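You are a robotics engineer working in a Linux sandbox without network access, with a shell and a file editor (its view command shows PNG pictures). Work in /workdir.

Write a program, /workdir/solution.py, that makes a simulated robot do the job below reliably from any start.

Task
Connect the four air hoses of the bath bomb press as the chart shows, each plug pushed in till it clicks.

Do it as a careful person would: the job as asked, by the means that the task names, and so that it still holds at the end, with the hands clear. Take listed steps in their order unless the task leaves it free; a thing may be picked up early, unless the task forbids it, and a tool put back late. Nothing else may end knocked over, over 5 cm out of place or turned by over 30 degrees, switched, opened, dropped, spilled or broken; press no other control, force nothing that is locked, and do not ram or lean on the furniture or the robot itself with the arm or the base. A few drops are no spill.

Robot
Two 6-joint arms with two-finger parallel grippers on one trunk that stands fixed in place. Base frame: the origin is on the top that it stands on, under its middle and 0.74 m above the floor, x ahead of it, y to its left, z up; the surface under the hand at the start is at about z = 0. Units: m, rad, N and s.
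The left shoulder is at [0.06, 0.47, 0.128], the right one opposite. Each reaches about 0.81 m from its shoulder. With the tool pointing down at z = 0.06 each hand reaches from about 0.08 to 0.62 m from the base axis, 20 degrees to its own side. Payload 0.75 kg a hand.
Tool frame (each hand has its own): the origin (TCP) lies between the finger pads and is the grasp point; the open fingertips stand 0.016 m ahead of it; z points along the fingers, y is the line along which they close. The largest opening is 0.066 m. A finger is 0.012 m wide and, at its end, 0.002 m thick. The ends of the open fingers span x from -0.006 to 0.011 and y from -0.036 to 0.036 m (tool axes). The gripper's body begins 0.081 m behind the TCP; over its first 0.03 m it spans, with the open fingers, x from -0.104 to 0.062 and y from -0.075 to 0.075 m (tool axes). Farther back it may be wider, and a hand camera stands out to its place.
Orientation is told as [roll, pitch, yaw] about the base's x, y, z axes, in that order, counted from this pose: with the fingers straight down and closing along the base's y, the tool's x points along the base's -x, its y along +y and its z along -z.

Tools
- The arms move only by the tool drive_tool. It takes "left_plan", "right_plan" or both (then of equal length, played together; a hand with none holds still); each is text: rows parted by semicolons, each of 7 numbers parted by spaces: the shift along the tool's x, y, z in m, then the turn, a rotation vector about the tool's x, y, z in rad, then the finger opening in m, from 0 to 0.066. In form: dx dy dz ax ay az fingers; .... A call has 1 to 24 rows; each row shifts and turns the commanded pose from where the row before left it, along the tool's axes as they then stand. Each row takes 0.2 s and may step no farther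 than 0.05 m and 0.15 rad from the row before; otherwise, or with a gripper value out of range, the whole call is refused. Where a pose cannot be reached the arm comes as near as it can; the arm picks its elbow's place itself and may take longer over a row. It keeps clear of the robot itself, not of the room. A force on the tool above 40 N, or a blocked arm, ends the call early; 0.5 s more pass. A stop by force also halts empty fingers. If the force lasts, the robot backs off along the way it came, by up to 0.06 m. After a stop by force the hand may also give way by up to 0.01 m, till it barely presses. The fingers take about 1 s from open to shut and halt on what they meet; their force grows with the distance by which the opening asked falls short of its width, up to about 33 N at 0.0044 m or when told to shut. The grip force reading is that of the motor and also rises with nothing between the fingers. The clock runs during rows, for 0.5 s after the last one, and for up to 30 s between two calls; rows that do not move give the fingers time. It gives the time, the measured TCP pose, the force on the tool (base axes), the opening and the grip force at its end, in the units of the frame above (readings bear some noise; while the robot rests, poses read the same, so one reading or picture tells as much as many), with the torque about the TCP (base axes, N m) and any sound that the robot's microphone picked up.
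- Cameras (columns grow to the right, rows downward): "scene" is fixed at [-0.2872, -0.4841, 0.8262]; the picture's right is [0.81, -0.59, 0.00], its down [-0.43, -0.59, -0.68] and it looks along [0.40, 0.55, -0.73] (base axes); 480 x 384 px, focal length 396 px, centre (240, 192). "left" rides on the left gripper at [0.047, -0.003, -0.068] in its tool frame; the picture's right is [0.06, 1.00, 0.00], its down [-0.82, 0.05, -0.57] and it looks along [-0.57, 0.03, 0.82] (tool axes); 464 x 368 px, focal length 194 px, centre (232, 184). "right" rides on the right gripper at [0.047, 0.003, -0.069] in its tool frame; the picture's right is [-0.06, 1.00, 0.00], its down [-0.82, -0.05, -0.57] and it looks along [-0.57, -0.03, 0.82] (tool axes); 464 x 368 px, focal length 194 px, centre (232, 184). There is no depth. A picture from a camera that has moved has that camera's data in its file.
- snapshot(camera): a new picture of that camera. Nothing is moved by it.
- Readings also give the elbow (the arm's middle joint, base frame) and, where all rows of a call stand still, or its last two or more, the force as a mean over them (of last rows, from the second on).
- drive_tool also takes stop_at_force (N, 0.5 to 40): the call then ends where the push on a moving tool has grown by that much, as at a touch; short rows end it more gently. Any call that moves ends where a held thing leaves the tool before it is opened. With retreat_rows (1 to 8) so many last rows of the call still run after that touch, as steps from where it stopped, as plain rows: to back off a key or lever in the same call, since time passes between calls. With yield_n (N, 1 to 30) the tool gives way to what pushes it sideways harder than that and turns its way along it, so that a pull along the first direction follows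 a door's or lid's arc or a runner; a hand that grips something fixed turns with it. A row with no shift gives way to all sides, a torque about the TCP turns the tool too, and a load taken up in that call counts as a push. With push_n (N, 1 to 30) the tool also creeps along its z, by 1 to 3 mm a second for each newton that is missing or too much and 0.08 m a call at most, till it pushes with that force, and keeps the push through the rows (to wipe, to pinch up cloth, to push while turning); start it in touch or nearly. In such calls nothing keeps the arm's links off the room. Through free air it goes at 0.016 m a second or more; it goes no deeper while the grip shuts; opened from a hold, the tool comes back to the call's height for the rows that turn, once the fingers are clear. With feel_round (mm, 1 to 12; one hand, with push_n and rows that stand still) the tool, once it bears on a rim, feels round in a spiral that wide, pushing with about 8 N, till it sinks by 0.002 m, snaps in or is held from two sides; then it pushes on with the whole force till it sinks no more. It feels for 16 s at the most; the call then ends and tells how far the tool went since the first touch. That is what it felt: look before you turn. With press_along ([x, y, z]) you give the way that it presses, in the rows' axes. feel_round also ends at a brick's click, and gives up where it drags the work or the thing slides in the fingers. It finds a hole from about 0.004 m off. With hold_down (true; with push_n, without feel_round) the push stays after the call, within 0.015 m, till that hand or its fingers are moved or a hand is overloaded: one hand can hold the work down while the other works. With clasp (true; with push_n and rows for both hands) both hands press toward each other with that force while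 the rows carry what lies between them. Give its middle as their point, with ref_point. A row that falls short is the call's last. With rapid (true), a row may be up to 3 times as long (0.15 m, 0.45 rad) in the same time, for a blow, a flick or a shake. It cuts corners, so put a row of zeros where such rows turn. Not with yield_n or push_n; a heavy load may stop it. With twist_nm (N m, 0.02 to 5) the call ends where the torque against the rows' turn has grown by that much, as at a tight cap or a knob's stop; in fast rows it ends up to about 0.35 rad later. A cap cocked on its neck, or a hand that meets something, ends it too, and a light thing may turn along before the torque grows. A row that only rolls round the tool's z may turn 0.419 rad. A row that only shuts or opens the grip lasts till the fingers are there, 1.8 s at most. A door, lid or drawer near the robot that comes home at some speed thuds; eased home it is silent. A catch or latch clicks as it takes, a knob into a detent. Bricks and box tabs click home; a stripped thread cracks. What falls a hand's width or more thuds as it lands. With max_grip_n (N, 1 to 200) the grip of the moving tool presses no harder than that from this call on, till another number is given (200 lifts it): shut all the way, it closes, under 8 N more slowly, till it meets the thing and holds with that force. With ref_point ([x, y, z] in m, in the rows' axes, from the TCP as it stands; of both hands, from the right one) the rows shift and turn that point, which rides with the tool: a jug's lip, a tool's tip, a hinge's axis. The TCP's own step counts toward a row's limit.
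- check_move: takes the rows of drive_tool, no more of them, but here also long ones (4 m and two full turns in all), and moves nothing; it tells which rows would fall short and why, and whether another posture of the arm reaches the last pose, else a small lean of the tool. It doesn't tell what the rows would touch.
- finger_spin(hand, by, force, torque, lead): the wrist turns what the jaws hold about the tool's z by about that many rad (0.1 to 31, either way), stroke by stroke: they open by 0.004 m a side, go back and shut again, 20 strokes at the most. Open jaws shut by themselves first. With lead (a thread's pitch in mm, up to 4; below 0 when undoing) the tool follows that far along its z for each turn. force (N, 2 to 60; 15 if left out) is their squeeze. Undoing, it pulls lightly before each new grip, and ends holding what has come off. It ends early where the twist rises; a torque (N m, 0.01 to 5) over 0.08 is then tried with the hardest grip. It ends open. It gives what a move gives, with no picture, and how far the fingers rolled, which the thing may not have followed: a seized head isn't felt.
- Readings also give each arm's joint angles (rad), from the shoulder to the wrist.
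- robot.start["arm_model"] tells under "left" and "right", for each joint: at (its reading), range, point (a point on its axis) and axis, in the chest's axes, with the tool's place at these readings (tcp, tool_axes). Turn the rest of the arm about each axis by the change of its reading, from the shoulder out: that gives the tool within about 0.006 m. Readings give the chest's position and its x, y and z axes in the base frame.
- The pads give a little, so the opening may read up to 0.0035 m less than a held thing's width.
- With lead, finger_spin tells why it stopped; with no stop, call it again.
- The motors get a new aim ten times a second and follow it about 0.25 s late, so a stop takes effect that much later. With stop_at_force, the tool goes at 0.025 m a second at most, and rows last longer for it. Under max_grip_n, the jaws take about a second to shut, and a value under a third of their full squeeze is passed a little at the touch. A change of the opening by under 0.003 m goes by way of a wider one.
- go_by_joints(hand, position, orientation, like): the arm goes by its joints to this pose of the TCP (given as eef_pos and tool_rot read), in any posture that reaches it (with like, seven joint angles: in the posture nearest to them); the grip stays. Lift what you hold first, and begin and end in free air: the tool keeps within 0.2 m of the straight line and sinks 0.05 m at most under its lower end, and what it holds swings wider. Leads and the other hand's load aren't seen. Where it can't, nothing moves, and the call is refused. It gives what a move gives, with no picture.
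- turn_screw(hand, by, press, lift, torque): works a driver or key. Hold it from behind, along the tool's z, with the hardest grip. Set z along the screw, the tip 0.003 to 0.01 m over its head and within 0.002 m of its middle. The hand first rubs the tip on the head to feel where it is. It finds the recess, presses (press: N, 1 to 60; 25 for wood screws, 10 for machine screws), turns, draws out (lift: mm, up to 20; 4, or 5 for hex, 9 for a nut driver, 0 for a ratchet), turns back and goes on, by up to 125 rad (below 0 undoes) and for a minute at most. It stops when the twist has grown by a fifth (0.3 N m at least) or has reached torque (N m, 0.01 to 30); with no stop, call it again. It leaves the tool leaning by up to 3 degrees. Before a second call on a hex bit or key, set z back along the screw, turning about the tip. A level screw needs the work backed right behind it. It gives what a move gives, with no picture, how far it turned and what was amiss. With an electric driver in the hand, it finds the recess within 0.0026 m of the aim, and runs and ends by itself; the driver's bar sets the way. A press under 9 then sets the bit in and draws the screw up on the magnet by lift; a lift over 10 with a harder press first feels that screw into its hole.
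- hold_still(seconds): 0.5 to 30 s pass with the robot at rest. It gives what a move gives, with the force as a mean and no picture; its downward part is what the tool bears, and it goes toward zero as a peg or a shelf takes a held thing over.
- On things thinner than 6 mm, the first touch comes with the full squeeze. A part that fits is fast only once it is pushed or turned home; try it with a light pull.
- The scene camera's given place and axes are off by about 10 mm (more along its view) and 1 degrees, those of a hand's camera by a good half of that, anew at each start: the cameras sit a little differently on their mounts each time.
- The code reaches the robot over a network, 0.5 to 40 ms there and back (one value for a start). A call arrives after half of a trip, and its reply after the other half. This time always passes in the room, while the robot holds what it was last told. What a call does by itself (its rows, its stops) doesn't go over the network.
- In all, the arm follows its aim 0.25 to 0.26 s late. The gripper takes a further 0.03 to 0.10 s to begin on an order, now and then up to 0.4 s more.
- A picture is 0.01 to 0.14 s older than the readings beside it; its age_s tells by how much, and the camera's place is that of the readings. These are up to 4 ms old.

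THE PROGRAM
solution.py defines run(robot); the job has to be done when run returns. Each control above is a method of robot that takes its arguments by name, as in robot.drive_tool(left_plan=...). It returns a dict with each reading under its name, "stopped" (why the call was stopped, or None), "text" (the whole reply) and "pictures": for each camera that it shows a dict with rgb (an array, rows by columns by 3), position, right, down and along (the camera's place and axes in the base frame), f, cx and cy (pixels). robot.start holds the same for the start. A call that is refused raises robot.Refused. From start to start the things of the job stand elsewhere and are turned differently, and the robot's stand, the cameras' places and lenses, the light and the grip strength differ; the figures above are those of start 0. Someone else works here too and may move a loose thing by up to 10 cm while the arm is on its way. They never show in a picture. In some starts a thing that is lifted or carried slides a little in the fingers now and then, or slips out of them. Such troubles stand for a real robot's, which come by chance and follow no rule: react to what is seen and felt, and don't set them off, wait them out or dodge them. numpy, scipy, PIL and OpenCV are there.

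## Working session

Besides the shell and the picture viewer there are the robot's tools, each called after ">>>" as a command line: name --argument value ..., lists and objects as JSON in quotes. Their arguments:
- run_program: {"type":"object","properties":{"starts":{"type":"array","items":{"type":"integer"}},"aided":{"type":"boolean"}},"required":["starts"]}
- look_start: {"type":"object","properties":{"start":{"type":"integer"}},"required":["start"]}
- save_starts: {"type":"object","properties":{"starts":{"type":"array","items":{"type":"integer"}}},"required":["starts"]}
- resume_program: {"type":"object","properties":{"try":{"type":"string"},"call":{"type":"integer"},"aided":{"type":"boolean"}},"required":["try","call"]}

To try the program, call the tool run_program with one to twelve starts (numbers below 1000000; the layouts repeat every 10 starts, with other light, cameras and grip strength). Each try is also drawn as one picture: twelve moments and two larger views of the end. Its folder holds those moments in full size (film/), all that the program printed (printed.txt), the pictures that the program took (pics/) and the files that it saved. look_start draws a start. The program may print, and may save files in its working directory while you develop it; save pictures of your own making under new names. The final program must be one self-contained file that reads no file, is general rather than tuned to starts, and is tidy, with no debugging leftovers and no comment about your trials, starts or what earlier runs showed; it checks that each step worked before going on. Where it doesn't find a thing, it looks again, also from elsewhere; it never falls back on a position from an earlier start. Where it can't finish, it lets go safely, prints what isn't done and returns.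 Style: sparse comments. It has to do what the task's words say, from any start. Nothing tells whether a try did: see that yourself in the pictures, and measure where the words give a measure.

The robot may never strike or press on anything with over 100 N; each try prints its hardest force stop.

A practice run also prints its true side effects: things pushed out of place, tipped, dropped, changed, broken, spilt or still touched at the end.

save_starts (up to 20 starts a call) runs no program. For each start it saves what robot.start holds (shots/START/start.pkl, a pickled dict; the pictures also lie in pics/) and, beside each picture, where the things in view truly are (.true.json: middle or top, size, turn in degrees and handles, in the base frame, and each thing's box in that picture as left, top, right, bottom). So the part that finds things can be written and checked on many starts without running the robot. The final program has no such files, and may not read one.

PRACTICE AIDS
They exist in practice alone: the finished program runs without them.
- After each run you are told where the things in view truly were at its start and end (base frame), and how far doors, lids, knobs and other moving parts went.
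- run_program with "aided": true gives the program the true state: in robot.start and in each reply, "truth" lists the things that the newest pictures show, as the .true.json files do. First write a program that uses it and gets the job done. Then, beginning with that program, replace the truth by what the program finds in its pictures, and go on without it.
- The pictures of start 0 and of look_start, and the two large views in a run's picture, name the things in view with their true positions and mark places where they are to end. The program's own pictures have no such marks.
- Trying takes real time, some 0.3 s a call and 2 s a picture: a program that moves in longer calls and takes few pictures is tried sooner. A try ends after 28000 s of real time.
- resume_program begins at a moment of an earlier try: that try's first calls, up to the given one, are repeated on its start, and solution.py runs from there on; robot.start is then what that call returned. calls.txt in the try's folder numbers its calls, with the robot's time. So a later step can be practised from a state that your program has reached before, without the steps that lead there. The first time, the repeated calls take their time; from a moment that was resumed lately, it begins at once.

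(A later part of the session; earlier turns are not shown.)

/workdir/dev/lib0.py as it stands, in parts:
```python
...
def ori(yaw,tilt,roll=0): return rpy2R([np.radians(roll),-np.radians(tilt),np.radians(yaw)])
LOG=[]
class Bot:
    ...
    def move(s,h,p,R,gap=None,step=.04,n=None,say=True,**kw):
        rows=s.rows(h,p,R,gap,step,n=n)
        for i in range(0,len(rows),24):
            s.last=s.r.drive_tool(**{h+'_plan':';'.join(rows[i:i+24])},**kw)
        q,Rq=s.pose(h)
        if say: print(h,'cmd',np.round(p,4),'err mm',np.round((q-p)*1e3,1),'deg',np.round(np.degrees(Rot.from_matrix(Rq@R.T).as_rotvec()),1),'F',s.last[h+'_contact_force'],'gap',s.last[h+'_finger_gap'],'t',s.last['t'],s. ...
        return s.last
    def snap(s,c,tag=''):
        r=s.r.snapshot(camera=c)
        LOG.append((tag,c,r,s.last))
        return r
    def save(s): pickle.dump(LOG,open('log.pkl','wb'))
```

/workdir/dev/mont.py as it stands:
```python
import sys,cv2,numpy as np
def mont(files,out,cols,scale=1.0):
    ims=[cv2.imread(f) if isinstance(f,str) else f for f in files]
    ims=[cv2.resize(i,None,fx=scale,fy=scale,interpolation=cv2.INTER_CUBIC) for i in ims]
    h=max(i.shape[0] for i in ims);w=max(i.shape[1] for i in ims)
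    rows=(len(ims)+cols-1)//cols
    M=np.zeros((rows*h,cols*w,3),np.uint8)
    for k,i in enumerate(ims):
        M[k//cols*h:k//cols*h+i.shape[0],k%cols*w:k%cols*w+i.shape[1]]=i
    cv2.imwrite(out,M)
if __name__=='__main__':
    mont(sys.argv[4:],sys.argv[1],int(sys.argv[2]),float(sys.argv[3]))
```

>>> run_program --starts '[0]' --aided true

```text
start 0: the program ran to its end; ended at 22 s after 25 calls; force stops 0; side effects: none; picture: runs/003_start0/film.png
truly, at the start (base frame, m): black air hose middle [0.102, -0.077, 0.005]; black hose plug middle [0.078, 0.042, 0.007], turned 1.0 degrees; black hose plug middle [0.119, 0.042, 0.007], turned 0.0 degrees; yellow air hose middle [0.154, -0.113, 0.004]; yellow hose plug middle [0.157, 0.005, 0.007], turned -8.0 degrees; yellow hose plug middle [0.196, -0.002, 0.007], turned -8.0 degrees; red air hose middle [0.119, -0.015, 0.004]; red hose plug middle [0.11, 0.134, 0.007], turned -2.0 degrees; red hose plug middle [0.15, 0.132, 0.007], turned -2.0 degrees; blue air hose middle [0.155, -0.278, 0.003]; blue hose plug middle [0.055, -0.313, 0.008], turned 102.0 degrees; blue hose plug middle [0.049, -0.272, 0.007], turned 98.0 degrees; bath bomb press middle [0.355, 0.013, 0.144], turned -89.0 degrees; kitchen roll middle [0.384, 0.44, 0.115], turned 110.0 degrees
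truly, at the end (base frame, m): black air hose middle [0.102, -0.077, 0.005]; black hose plug middle [0.078, 0.042, 0.007], turned 1.0 degrees; black hose plug middle [0.119, 0.042, 0.007], turned 0.0 degrees; yellow air hose middle [0.154, -0.113, 0.004]; yellow hose plug middle [0.157, 0.005, 0.007], turned -8.0 degrees; yellow hose plug middle [0.196, -0.002, 0.007], turned -8.0 degrees; red air hose middle [0.119, -0.015, 0.004]; red hose plug middle [0.11, 0.134, 0.007], turned -2.0 degrees; red hose plug middle [0.15, 0.132, 0.007], turned -2.0 degrees; blue air hose middle [0.155, -0.278, 0.003]; blue hose plug middle [0.055, -0.313, 0.008], turned 102.0 degrees; blue hose plug middle [0.049, -0.272, 0.007], turned 98.0 degrees; kitchen roll middle [0.384, 0.44, 0.115], turned 110.0 degrees; bath bomb press middle [0.355, 0.013, 0.144], turned -89.0 degrees; box lid middle [0.394, 0.59, 0.057], turned -95.0 degrees; gift box middle [0.394, 0.59, 0.029], turned -95.0 degrees
ntact_force: [3.4, 4.3, 3.5]
right_wrist_torque: [-0.07, -0.03, -0.07]
right_finger_gap: 0.066
right_grip_force: 0.1
right_joint angles: [0.731, -0.326, 0.0, 1.731, 0.003, 1.733, 0.731]
right_elbow: [0.03, -0.497, 0.431]
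right joints allow a turn about the tool's z of: [2.269, -3.665]
chest position: [0.0, -0.0001, 0.1281]
chest axes: [[1.0, 0.0, 0.0], [0.0, 1.0, 0.0], [0.0, 0.0, 1.0]]
dict_keys(['stopped', 'text', 't', 'left_eef_pos', 'left_tool_rot', 'left_contact_force', 'left_wrist_torque', 'left_finger_gap', 'left_grip_force', 'left_joint angles', 'left_elbow', 'right_eef_pos', 'right_tool_rot', 'right_contact_force', 'right_wrist_torque', 'right_finger_gap', 'right_grip_force', 'right_joint angles', 'right_elbow', "right joints allow a turn about the tool's z of", 'chest position', 'chest axes', 'truth', 'pictures'])
right cmd [ 0.25 -0.3   0.28] err mm [0.1 1.5 0.5] deg [0.3 0.  0.1] F [3.2, 5.1, 2.8] gap 0.066 t 2.4 None []
right cmd [ 0.25 -0.3   0.28] err mm [0.  1.5 0.5] deg [0.3 0.  0.1] F [3.9, 4.3, 4.1] gap 0.066 t 3.1 None []
left cmd [0.2  0.15 0.22] err mm [ 4.  -0.2 -2. ] deg [ 0.3 -0.4 -0.2] F [5.8, -5.4, 2.3] gap 0.066 t 4.4 None []
dict_keys(['stopped', 'text', 'taken', 'truth', 'pictures']) taken
left cmd [0.17 0.2  0.12] err mm [ 0.6 -1.1 -1. ] deg [0.3 0.2 0.3] F [1.5, -6.5, 0.8] gap 0.066 t 6.1 None []
left cmd [0.22 0.2  0.06] err mm [-0.9 -2.1  4.5] deg [-0.4 -0.1 -0.4] F [-0.2, -1.0, 3.2] gap 0.066 t 7.1 None []
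left cmd [0.22 0.14 0.05] err mm [2.1 4.5 0.9] deg [ 0.3 -0.3 -0.2] F [0.1, 7.7, 0.4] gap 0.066 t 8.0 None []
left cmd [0.235 0.14  0.045] err mm [-0.6  2.4  0.9] deg [ 0.  -0.1  0.2] F [-3.0, 5.8, 0.3] gap 0.0152 t 9.3 None []
left cmd [0.2  0.14 0.1 ] err mm [ 2.1  3.3 -6. ] deg [ 1.  -0.4  0.3] F [0.0, -1.2, -4.1] gap 0.066 t 10.7 None []
left cmd [0.135 0.134 0.06 ] err mm [1.  1.  1.6] deg [ 0.1 -0.8 -0.7] F [-1.4, 4.4, 1.7] gap 0.066 t 13.8 None []
left cmd [0.2 0.3 0.2] err mm [-1.1  0.4 -3.6] deg [0.3 0.1 0.1] F [-0.7, -0.6, -3.4] gap 0.066 t 17.0 None []
right cmd [ 0.17 -0.2   0.2 ] err mm [0.9 0.1 4.9] deg [ 0.7 -0.4  0.2] F [0.5, 0.5, 3.2] gap 0.066 t 18.3 None []
right cmd [ 0.2  -0.18  0.1 ] err mm [1.4 0.  4.8] deg [ 0.8 -0.1 -0.5] F [0.5, 0.6, 2.8] gap 0.066 t 19.9 None []
right cmd [ 0.22 -0.18  0.05] err mm [0.  2.5 5.1] deg [ 0.8 -0.4  0.1] F [-1.2, 0.4, 3.0] gap 0.066 t 20.8 None []
right cmd [ 0.18 -0.18  0.15] err mm [ 1.7 -3.4 -5.4] deg [-0.4 -0.5 -0.4] F [0.2, -0.6, -3.8] gap 0.066 t 22.0 None []
```

```bash
cd /workdir; ls runs/003_start0 runs/003_start0/*/; cat runs/003_start0/calls.txt | cut -c1-200 | head; head -c 3000 runs/003_start0/printed.txt | tail -c 1000;  python3 dev/mont.py dev/a.png 3 1.4 runs/003_start0/pics/*_{left,right}.png
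```

```text
runs/003_start0:
calls.txt
film
film.png
log.pkl
pics
printed.txt
solution.py

runs/003_start0/film/:
00_0s.png
01_0s.png
02_6s.png
03_6s.png
04_14s.png
05_14s.png
06_20s.png
07_20s.png
08_22s.png
09_22s.png
10_22s.png
11_22s.png

runs/003_start0/pics/:
000_left.json
000_left.png
000_right.json
000_right.png
000_scene.json
000_scene.png
005_left.json
005_left.png
008_left.json
008_left.png
010_left.json
010_left.png
012_left.json
012_left.png
014_left.json
014_left.png
018_left.json
018_left.png
021_right.json
021_right.png
024_right.json
024_right.png
026_right.json
026_right.png
028_scene.json
028_scene.png
1 1.6 s drive_tool
2 2.4 s drive_tool
3 3.1 s drive_tool
4 4.4 s drive_tool
5 4.4 s snapshot
6 6.1 s drive_tool
7 6.2 s snapshot
8 7.1 s drive_tool
9 7.1 s snapshot
10 8.0 s drive_tool
255, 0.002]], 'top_z': 0.008}, {'name': 'blue hose plug', 'centre': [0.055, -0.313, 0.008], 'size': [0.015, 0.015, 0.05], 'yaw': 102.0, 'tilt': 90, 'foot_top_z': [-0.003, 0.018]}, {'name': 'blue hose plug', 'centre': [0.049, -0.272, 0.007], 'size': [0.015, 0.015, 0.05], 'yaw': 98.0, 'tilt': 90, 'foot_top_z': [-0.003, 0.018]}, {'name': 'bath bomb press', 'centre': [0.355, 0.013, 0.144], 'size': [0.52, 0.175, 0.288], 'yaw': -89.0, 'tilt': 0, 'foot_top_z': [0.0, 0.288]}, {'name': 'kitchen roll', 'centre': [0.384, 0.44, 0.115], 'size': [0.112, 0.112, 0.23], 'yaw': 110.0, 'tilt': 0, 'foot_top_z': [0.0, 0.23]}]
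right cmd [ 0.25 -0.3   0.28] err mm [0.5 1.8 0.9] deg [0.2 0.  0. ] F [3.4, 4.3, 3.5] gap 0.066 t 1.6 None []
t: 1.6
left_eef_pos: [0.3033, 0.1813, 0.2901]
left_tool_rot: [0.012, 0.016, -0.005]
left_contact_force: [0.4, -1.1, 0.9]
left_wrist_torque: [-0.01, -0.1, 0.03]
left_finger_gap: 0.066
left_grip_force: 0.1
left_joint angles: [0.869, 0.101, 0.0, 1.237, 0.003, 1.824, 0.864]
left_
```

View /workdir/runs/003_start0/film.png

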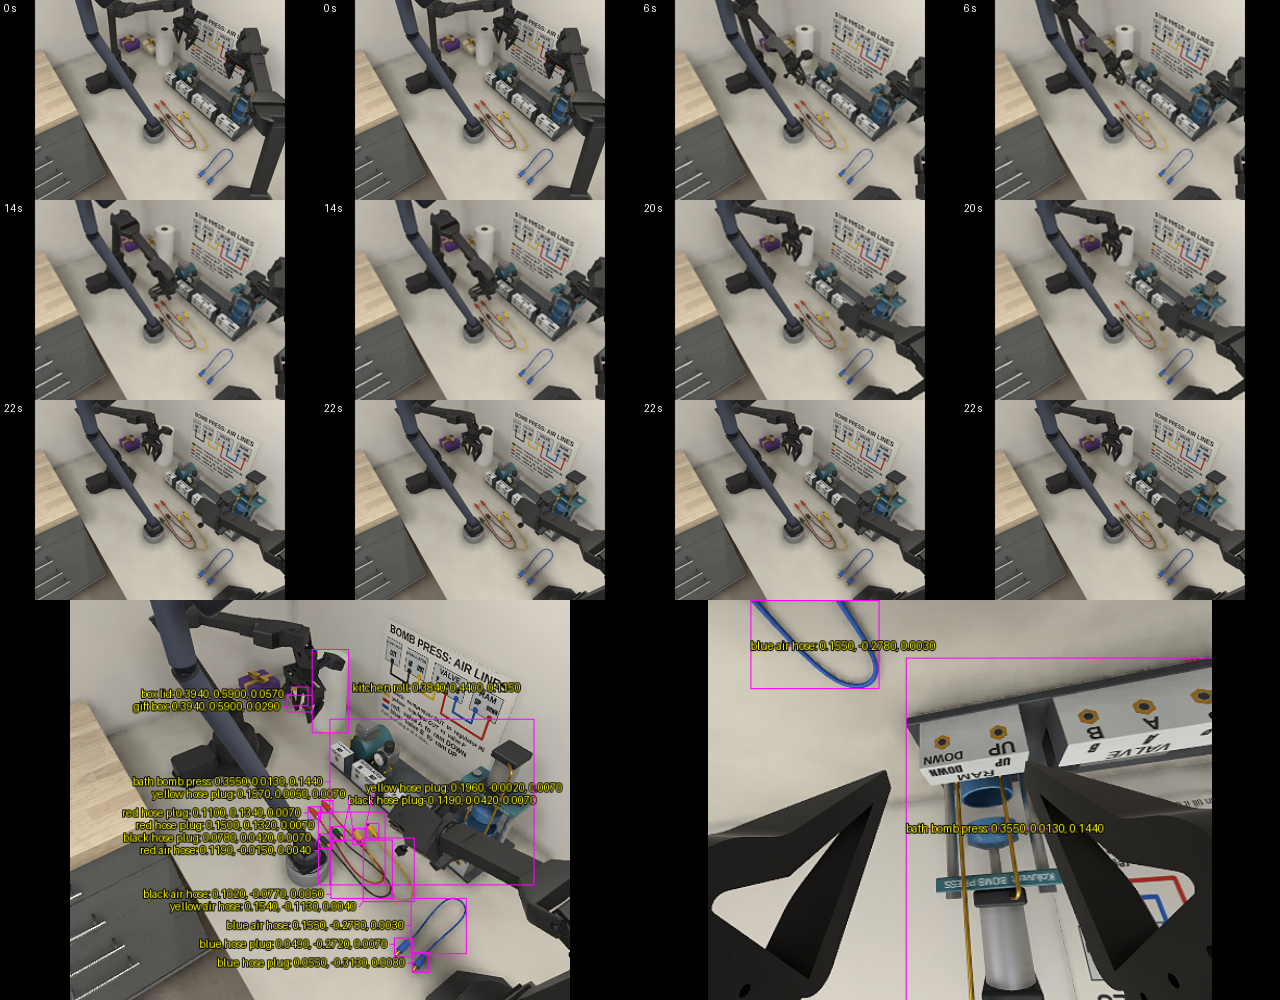

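View /workdir/dev/a.png

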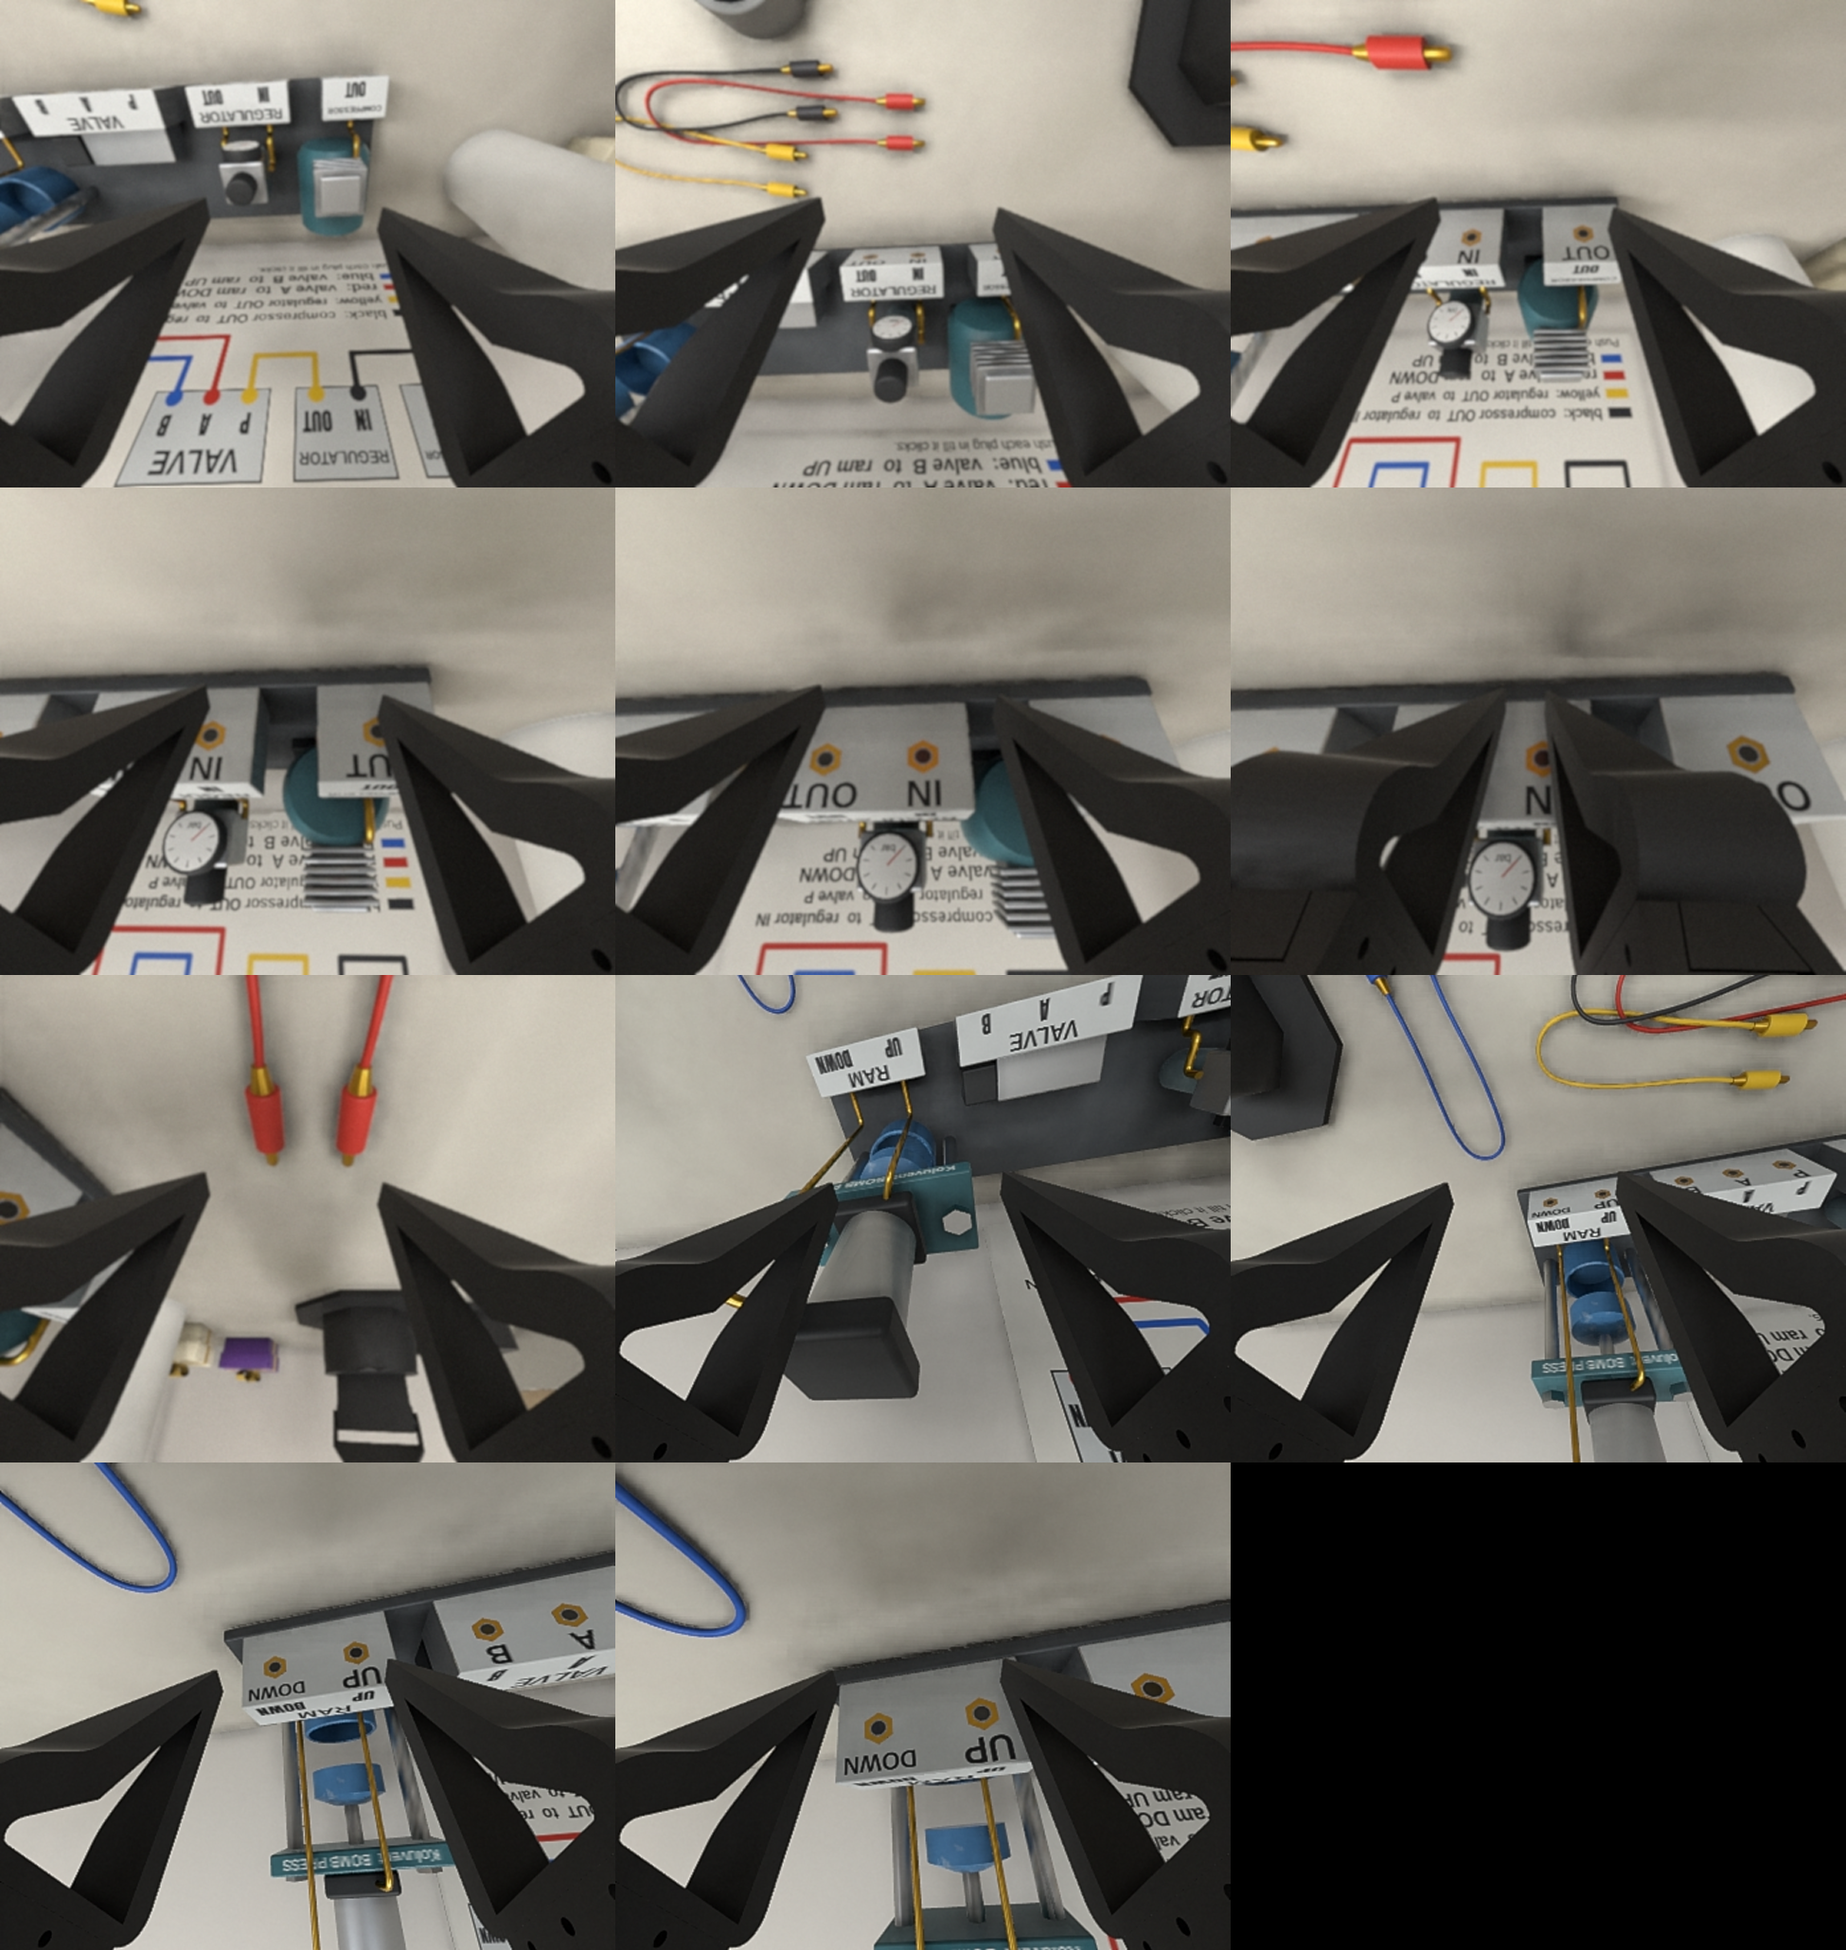

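```bash
cd /workdir; cat dev/lib0.py > solution.py; cat >> solution.py <<'E'
def run(robot):
    b=Bot(robot)
    b.move('right',[.2,-.35,.28],ori(0,0))
    b.move('left',[.18,.3,.25],ori(0,0))
    V=[(.16,.25,.16,0,10),(.14,.2,.12,0,20),(.15,.1,.12,0,25),(.17,.0,.12,0,25),(.17,-.05,.1,-25,25),(.21,.05,.08,0,25),(.22,.12,.07,0,25),(.22,.19,.07,0,25),(.22,.24,.07,0,25),(.2,.28,.09,-30,25),(.2,.15,.09,25,25),(.2,.1,.09,-25,25),(.22,.12,.12,0,10),(.2,.15,.2,0,-10),(.15,.15,.1,0,40),(.21,.12,.06,0,30),(.21,.12,.062,0,30)]
    for h,sg in(('left',1),('right',-1)):
        for x,y,z,yaw,t in V:
            b.move(h,[x,y*sg,z],ori(yaw*sg,t),say=False); b.snap(h)
        b.move(h,[.17,.2*sg,.2],ori(0,0),say=False)
        b.move(h,[.2,.35*sg,.25],ori(0,0),say=False)
    b.snap('scene')
    LOG.append(('start','',robot.start,robot.start))
    b.save()
E
```

```text
(no output)
```

>>> run_program --starts '[0,2]' --aided true

```text
start 0: the program ran to its end; ended at 54 s after 75 calls; force stops 0; side effects: none; picture: runs/004_start0/film.png
truly, at the start (base frame, m): black air hose middle [0.102, -0.077, 0.005]; black hose plug middle [0.078, 0.042, 0.007], turned 1.0 degrees; black hose plug middle [0.119, 0.042, 0.007], turned 0.0 degrees; yellow air hose middle [0.154, -0.113, 0.004]; yellow hose plug middle [0.157, 0.005, 0.007], turned -8.0 degrees; yellow hose plug middle [0.196, -0.002, 0.007], turned -8.0 degrees; red air hose middle [0.119, -0.015, 0.004]; red hose plug middle [0.11, 0.134, 0.007], turned -2.0 degrees; red hose plug middle [0.15, 0.132, 0.007], turned -2.0 degrees; blue air hose middle [0.155, -0.278, 0.003]; blue hose plug middle [0.055, -0.313, 0.008], turned 102.0 degrees; blue hose plug middle [0.049, -0.272, 0.007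], turned 98.0 degrees; bath bomb press middle [0.355, 0.013, 0.144], turned -89.0 degrees; kitchen roll middle [0.384, 0.44, 0.115], turned 110.0 degrees
truly, at the end (base frame, m): black air hose middle [0.102, -0.077, 0.005]; black hose plug middle [0.078, 0.042, 0.007], turned 1.0 degrees; black hose plug middle [0.119, 0.042, 0.007], turned 0.0 degrees; yellow air hose middle [0.154, -0.113, 0.004]; yellow hose plug middle [0.157, 0.005, 0.007], turned -8.0 degrees; yellow hose plug middle [0.196, -0.002, 0.007], turned -8.0 degrees; red air hose middle [0.119, -0.015, 0.004]; red hose plug middle [0.11, 0.134, 0.007], turned -2.0 degrees; red hose plug middle [0.15, 0.132, 0.007], turned -2.0 degrees; blue air hose middle [0.155, -0.278, 0.003]; blue hose plug middle [0.055, -0.313, 0.008], turned 102.0 degrees; blue hose plug middle [0.049, -0.272, 0.007], turned 98.0 degrees; kitchen roll middle [0.384, 0.44, 0.115], turned 110.0 degrees; box lid middle [0.394, 0.59, 0.057], turned -95.0 degrees; gift box middle [0.394, 0.59, 0.029], turned -95.0 degrees; bath bomb press middle [0.355, 0.013, 0.144], turned -89.0 degrees
right cmd [ 0.2  -0.35  0.28] err mm [0.6 1.4 1.4] deg [ 0.7 -0.5  0.1] F [1.6, 2.8, 3.1] gap 0.066 t 1.9 None []
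left cmd [0.18 0.3  0.25] err mm [ 1.8 -0.2  1.2] deg [-0.4 -0.3 -0.2] F [2.3, -2.3, 4.0] gap 0.066 t 3.5 None []

start 2: the program ran to its end; ended at 53 s after 75 calls; force stops 0; side effects: none; picture: runs/004_start2/film.png
truly, at the start (base frame, m): black air hose middle [0.211, -0.057, 0.003]; black hose plug middle [0.145, 0.042, 0.007], turned 26.0 degrees; black hose plug middle [0.181, 0.06, 0.007], turned 26.0 degrees; yellow air hose middle [0.192, -0.133, 0.005]; yellow hose plug middle [0.199, -0.016, 0.007], turned -8.0 degrees; yellow hose plug middle [0.241, -0.024, 0.007], turned -8.0 degrees; red air hose middle [0.035, -0.191, 0.003]; red hose plug middle [0.07, -0.047, 0.007], turned -19.0 degrees; red hose plug middle [0.108, -0.06, 0.007], turned -19.0 degrees; blue air hose middle [0.195, -0.323, 0.003]; blue hose plug middle [0.094, -0.354, 0.007], turned 99.0 degrees; blue hose plug middle [0.089, -0.312, 0.007], turned 97.0 degrees; bath bomb press middle [0.38, 0.011, 0.144], turned -88.0 degrees; kitchen roll middle [0.434, 0.39, 0.115], turned 110.0 degrees
truly, at the end (base frame, m): black air hose middle [0.211, -0.057, 0.003]; black hose plug middle [0.145, 0.042, 0.007], turned 26.0 degrees; black hose plug middle [0.181, 0.06, 0.007], turned 26.0 degrees; yellow air hose middle [0.192, -0.133, 0.005]; yellow hose plug middle [0.199, -0.016, 0.007], turned -8.0 degrees; yellow hose plug middle [0.241, -0.024, 0.007], turned -8.0 degrees; red air hose middle [0.035, -0.191, 0.003]; red hose plug middle [0.07, -0.047, 0.007], turned -19.0 degrees; red hose plug middle [0.108, -0.06, 0.007], turned -19.0 degrees; blue air hose middle [0.195, -0.323, 0.003]; blue hose plug middle [0.094, -0.354, 0.007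], turned 99.0 degrees; blue hose plug middle [0.089, -0.312, 0.007], turned 97.0 degrees; kitchen roll middle [0.434, 0.39, 0.115], turned 110.0 degrees; box lid middle [0.444, 0.54, 0.057], turned -95.0 degrees; gift box middle [0.444, 0.54, 0.029], turned -95.0 degrees; bath bomb press middle [0.38, 0.011, 0.144], turned -88.0 degrees
right cmd [ 0.2  -0.35  0.28] err mm [1.4 1.1 2. ] deg [ 0.4 -0.3 -0.2] F [2.2, 2.3, 3.4] gap 0.066 t 1.7 None []
left cmd [0.18 0.3  0.25] err mm [ 2.  -2.2 -2. ] deg [-0.5 -0.3  0.1] F [4.1, -3.4, 3.5] gap 0.066 t 3.8 None []
```

```bash
ls /workdir/runs
```

```text
002_start1
003_start0
004_start0
004_start2
```

```bash
cd /workdir; python3 - <<'E'
import pickle,cv2,sys
sys.path.insert(0,'dev')
from mont import mont
L=pickle.load(open('runs/004_start2/log.pkl','rb'))
ims=[l[2]['pictures'][l[1]]['rgb'][::-1,::-1,::-1].copy() for l in L[:34]]
mont([ims[i] for i in(2,6,10,17+2,17+6,17+9)],'dev/a.png',3,1.35)
E
```

```text
(no output)
```

View /workdir/dev/a.png

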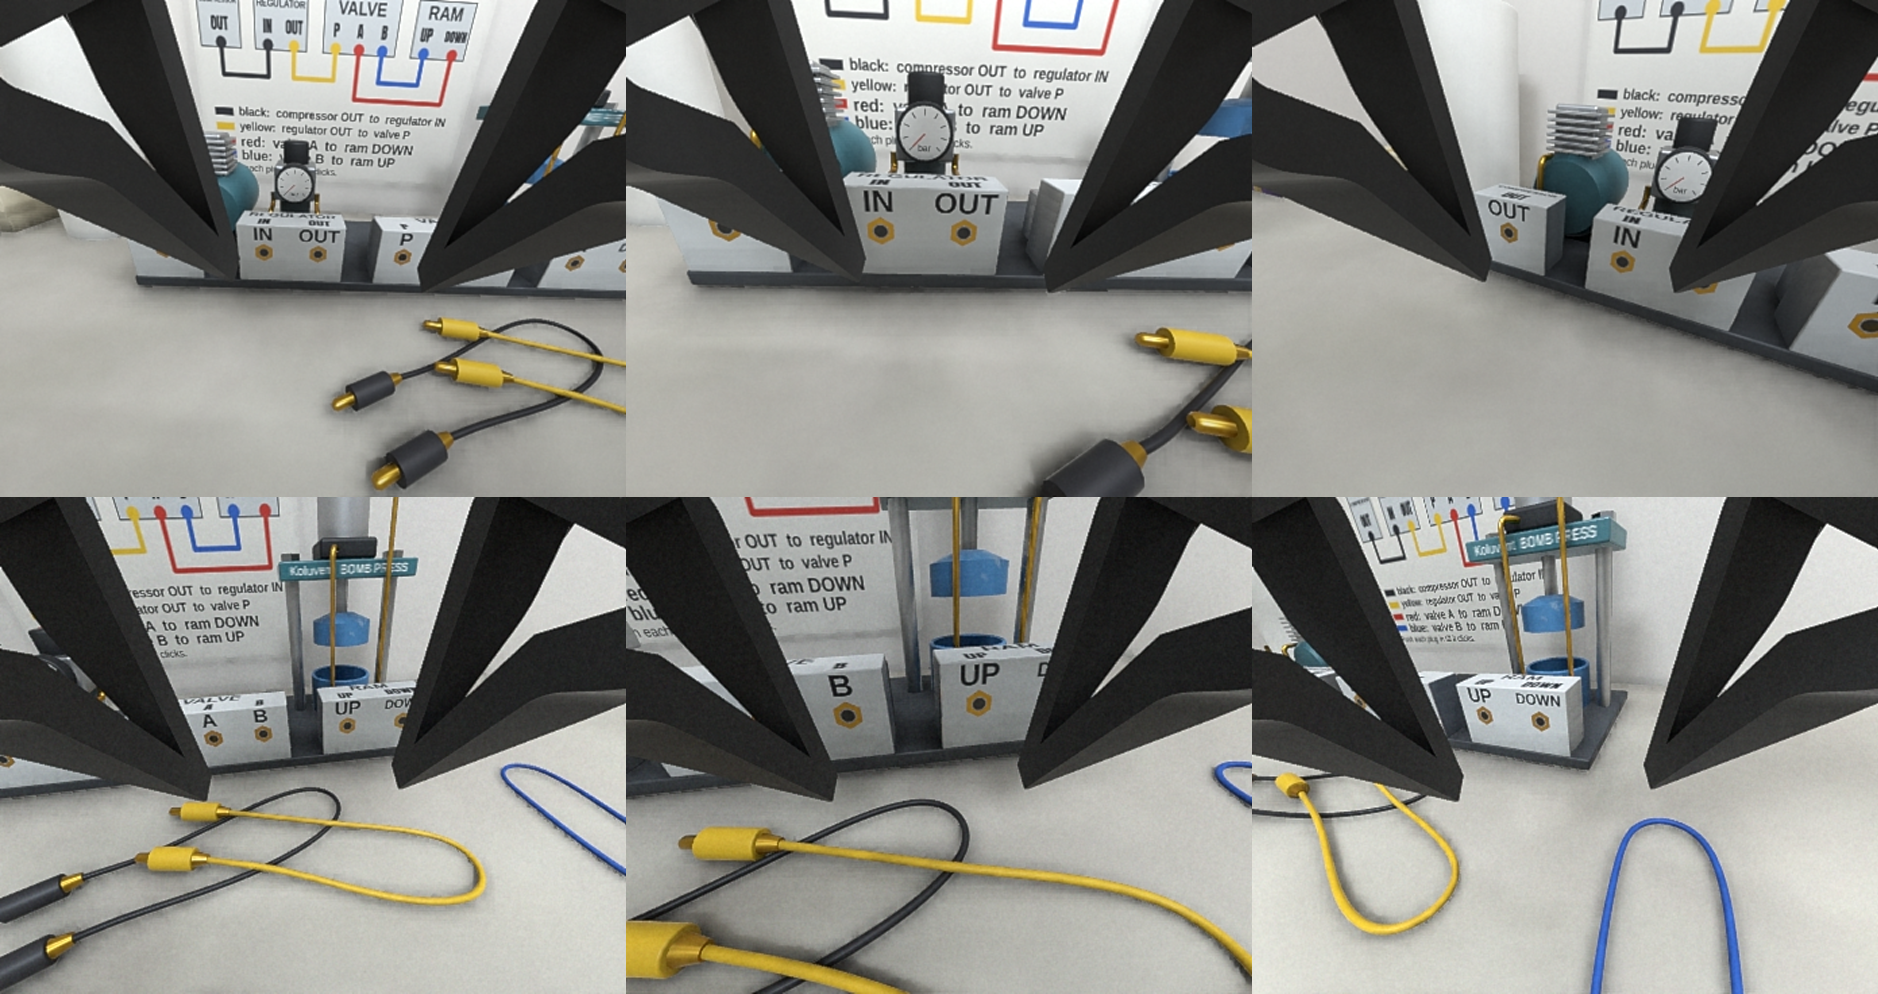

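```bash
cd /workdir; cat > dev/geo.py <<'E'
import numpy as np, cv2, pickle
from scipy.spatial.transform import Rotation as Rot
R0=np.diag([-1.,1,-1])
def rpy2R(r): return Rot.from_euler('xyz',r).as_matrix()@R0
def rv(v): return cv2.Rodrigues(np.asarray(v,float))[0]
def T(R,p):
    M=np.eye(4);M[:3,:3]=R;M[:3,3]=p;return M
def twist(v): return T(rv(v[3:6]),v[:3])
def inv(M): return T(M[:3,:3].T,-M[:3,:3].T@M[:3,3])
def ortho(R):
    u,s,v=np.linalg.svd(R);return u@v
def camT(p): return T(ortho(np.c_[p['right'],p['down'],p['along']]),p['position'])
def toolT(r,h): return T(rpy2R(r[h+'_tool_rot']),r[h+'_eef_pos'])
def app(M,P): return np.asarray(P)@M[:3,:3].T+M[:3,3]
def proj(C,P,f=194.4,c=(232,184)):
    q=app(inv(C),P);return q[...,:2]/q[...,2:]*f+np.array(c)-.5
class Kin:
    def __init__(s,start,h):
        m=start['arm_model'][h];I=[0,1,3,4,5,6];s.I=I
        c=np.array(start['chest position'])
        s.at=np.array(m['at'])[I];s.pt=np.array(m['point'])[I]+c;s.ax=np.array(m['axis'])[I];s.ax/=np.linalg.norm(s.ax,axis=1)[:,None]
        s.T0=T(ortho(np.array(m['tool_axes']).T),m['tcp']+c);s.rng=np.array(m['range'])[I]
    def fk(s,q,full=False):
        M=np.eye(4);A=[];P=[]
        for a,p,d in zip(s.ax,s.pt,q-s.at):
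            A.append(M[:3,:3]@a);P.append(app(M,p))
            R=rv(a*d);M=M@T(R,p-R@p)
        return (M@s.T0,np.array(A),np.array(P)) if full else M@s.T0
def find_ports(rgb):
    im=cv2.GaussianBlur(rgb.astype(np.float32),(0,0),.6)
    r,g,b=im.transpose(2,0,1)
    br=(r-b)/(r+g+b+30)
    m=((br>.14)&(g>.55*r)&(g<.92*r)).astype(np.uint8)
    cs,hi=cv2.findContours(m,cv2.RETR_CCOMP,cv2.CHAIN_APPROX_NONE)
    out=[]
    for c,h in zip(cs,hi[0] if hi is not None else []):
        if h[3]>=0 or h[2]<0: continue
        a=cv2.contourArea(c);ah=cv2.contourArea(cs[h[2]])
        if a<25 or not .15<ah/a<.7 or a<.9*cv2.contourArea(cv2.convexHull(c)): continue
        M=cv2.moments(c);M2=cv2.moments(cs[h[2]])
        p=np.array([M['m10'],M['m01']])/a;p2=np.array([M2['m10'],M2['m01']])/ah
        if np.linalg.norm(p-p2)>.1*np.sqrt(a): continue
        out.append(((p+p2)/2,a,ah))
    return out
E
python3 - <<'E'
import sys;sys.path.insert(0,'/workdir/dev')
from geo import *
np.set_printoptions(precision=4,suppress=True,linewidth=200)
for run,pc,py in(('004_start0',[.355,.013],1),('004_start2',[.38,.011],2)):
  L=pickle.load(open(f'/workdir/runs/{run}/log.pkl','rb'));st=L[-1][2]
  P=T(rv([0,0,np.radians(py)]),[*pc,0])
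  for i,(tag,h,r,last) in enumerate(L[:34]):
    K=Kin(st,h);q=np.array(last[h+'_joint angles'])[K.I];pic=r['pictures'][h];C=camT(pic);Tt=toolT(last,h)
    D=inv(K.fk(q))@Tt;X=inv(Tt)@C
    s=''
    for p,a,ah in find_ports(pic['rgb']):
        Cp=inv(P)@C;d=Cp[:3,:3]@np.r_[(p+.5-[232,184])/194.4,1];w=Cp[:3,3]+d*(-.08-Cp[0,3])/d[0]
        s+=' (%.0f %.0f)'%(w[1]*1e3,w[2]*1e3)
    if i%17<2: print('   ',D[:3,3]*1e3,Rot.from_matrix(D[:3,:3]).as_rotvec(),X[:3,3],Rot.from_matrix(X[:3,:3]).as_rotvec())
    if run[-1]=='0':print(i,h,s)
E
```

```text
    [0.0066 0.5391 0.2825] [-0.0017 -0.001  -0.0015] [ 0.0466 -0.0019 -0.0684] [-0.4912 -0.4631  1.4597]
0 left 
    [-0.0349  0.0894 -0.1439] [ 0.0004 -0.0002 -0.0011] [ 0.0465 -0.0021 -0.0684] [-0.493  -0.4619  1.4586]
1 left  (143 46) (233 39)
2 left  (90 43) (141 39)
3 left  (-36 46) (9 42)
4 left  (-83 42) (10 35)
5 left  (8 45)
6 left  (87 44) (138 40) (240 33)
7 left  (138 45)
8 left  (227 42)
9 left  (223 41)
10 left  (140 45)
11 left  (8 47) (85 40) (137 35)
12 left 
13 left 
14 left  (-25 58) (-64 61) (90 49) (140 45) (232 38)
15 left  (87 45) (138 41)
16 left  (88 45) (138 42)
    [0.1274 0.1259 0.1692] [0.0002 0.0005 0.001 ] [ 0.0467  0.0026 -0.0675] [-0.4699 -0.4992  1.5744]
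17 right 
    [-0.4069  0.4374 -0.0628] [-0.0014  0.0012  0.0007] [ 0.0475  0.0027 -0.0674] [-0.4713 -0.5001  1.5735]
18 right  (-206 32) (-147 26) (4 12) (65 6)
19 right  (-155 38) (-72 30) (32 19) (135 8)
20 right  (-76 42) (-32 37) (15 32) (107 22) (170 15)
21 right  (105 35) (-68 50)
22 right  (-80 39) (-33 35) (120 20)
23 right  (-161 40)
24 right  (-216 38) (-59 24)
25 right  (-212 33)
26 right  (-198 34)
27 right  (-219 36) (-164 30) (-73 21)
28 right  (-18 32) (-71 36) (-206 49)
29 right  (-13 14) (50 5)
30 right 
31 right  (-215 42) (-160 36) (-74 27) (-23 22) (31 16)
32 right  (-160 40)
33 right  (-160 40) (35 24)
    [-0.2216  0.1703 -0.3005] [ 0.0004  0.0001 -0.0021] [ 0.0481 -0.0028 -0.0685] [-0.4887 -0.4626  1.4608]
    [-0.3437  0.41    0.2032] [-0.0026 -0.0001 -0.0019] [ 0.0484 -0.0029 -0.0688] [-0.4878 -0.4635  1.4608]
    [-0.134  -0.0231 -0.0318] [0.0006 0.0005 0.0008] [ 0.0471  0.0032 -0.0678] [-0.4687 -0.499   1.575 ]
    [-0.42    0.328  -0.0097] [-0.0003 -0.0003  0.0008] [ 0.0471  0.0028 -0.0679] [-0.4686 -0.4979  1.5748]
```

```bash
cd /workdir; cat > dev/fit1.py <<'E'
import sys;sys.path.insert(0,'/workdir/dev')
from geo import *
from scipy.optimize import least_squares
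np.set_printoptions(precision=4,suppress=True,linewidth=200)
V=[];keys=[]
for run,pc,py in(('004_start0',[.355,.013],1),('004_start2',[.38,.011],2)):
  L=pickle.load(open(f'/workdir/runs/{run}/log.pkl','rb'));st=L[-1][2]
  P=T(rv([0,0,np.radians(py)]),[*pc,0])
  for i,(tag,h,r,last) in enumerate(L[:34]):
    if (run,h) not in keys: keys.append((run,h))
    K=Kin(st,h);q=np.array(last[h+'_joint angles'])[K.I];pic=r['pictures'][h];C=camT(pic)
    _,A,Pt=K.fk(q,True)
    V.append(dict(k=keys.index((run,h)),P=P,C=C,A=A,Pt=Pt,q=q,last=last,h=h,rgb=pic['rgb'],det=np.array([p[0] for p in find_ports(pic['rgb'])]).reshape(-1,2)))
def cam(v,x):
    M=np.eye(4)
    for a,p,d in zip(v['A'],v['Pt'],x[:6]):
        R=rv(a*d);M=M@T(R,p-R@p)
    return inv(v['P'])@M@v['C']@twist(x[6:])
g0=np.array([.225,.135,.085,.01,-.035,-.08,-.16,-.215,-.08,.04])
def ports(g): return np.c_[np.full(8,g[8]),g[:8],np.full(8,g[9])]
sig=np.r_[[.04]*6,[.004]*3,[.01]*3]
x=np.r_[g0,np.zeros(48)]
for gate in(12,20,10,6):
    for v in V:
        u=proj(cam(v,x[10+12*v['k']:22+12*v['k']]),ports(x));v['m']=[]
        for d in v['det']:
            e=np.linalg.norm(u-d,axis=1);j=e.argmin()
            if e[j]<gate:v['m'].append((j,d))
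    def res(x):
        o=[x[10:]/np.tile(sig,4)]
        for v in V:
            if v['m']:
                u=proj(cam(v,x[10+12*v['k']:22+12*v['k']]),ports(x))
                o+= [(u[j]-d) for j,d in v['m']]
        return np.concatenate(o)
    s=least_squares(res,x,loss='soft_l1',x_scale=.01);x=s.x
    print(gate,len(s.fun),np.std(s.fun[48:]))
print(x[:10]);print(np.c_[np.degrees(x[10:].reshape(4,12)[:,:6]),x[10:].reshape(4,12)[:,6:9]*1e3,np.degrees(x[10:].reshape(4,12)[:,9:])])
for v in V: v['Cp']=cam(v,x[10+12*v['k']:22+12*v['k']])
pickle.dump((V,x),open('/workdir/dev/fit1.pkl','wb'))
rows=[]
for i in(34+2,34+3,34+6,34+17+2,34+17+9):
    v=V[i];Y,Z=np.meshgrid(np.arange(.28,-.28,-1/3e3),np.arange(.08,-.02,-1/3e3))
    u=proj(v['Cp'],np.stack([Y*0+x[8],Y,Z],-1)).astype(np.float32)
    im=cv2.remap(v['rgb'],u[...,0],u[...,1],cv2.INTER_CUBIC)[...,::-1].copy()
    for y in np.arange(-.26,.27,.02): cv2.putText(im,'%d'%round(y*100),(int((.28-y)*3e3),297),0,.4,(0,0,255));cv2.line(im,(int((.28-y)*3e3),270),(int((.28-y)*3e3),300),(0,0,255))
    for z in np.arange(0,.08,.01): im[int((.08-z)*3e3),::6]=(0,0,255)
    rows.append(im)
cv2.imwrite('/workdir/dev/a.png',np.vstack(rows))
E
python3 dev/fit1.py
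```

```text
12 202 0.2832218301247734
20 282 0.3279517181344349
10 282 0.32795169288815074
6 282 0.32795169288815074
[ 0.2263  0.136   0.0857  0.0056 -0.0398 -0.0849 -0.1648 -0.22   -0.0914  0.046 ]
[[ 0.8715 -0.2271  0.2815 -0.3779 -0.3797 -4.252   5.1746 -0.1935 -5.6779  0.3546 -0.013   0.0692]
 [ 0.1086  0.3761  0.0117 -1.0315  1.1411  7.1388  3.0915  1.4675 -8.763   0.2224 -0.0982  0.0519]
 [ 2.1633 -0.5318  0.2285 -3.4302 -1.2212  1.2246  4.0512 -4.1255 -0.1058  0.0042  0.3103  0.0636]
 [-0.2105 -0.7787  0.4925  2.6237 -0.2497  1.1419 -4.5262  0.7092 -0.0578 -0.2405 -0.0923  0.0907]]
```

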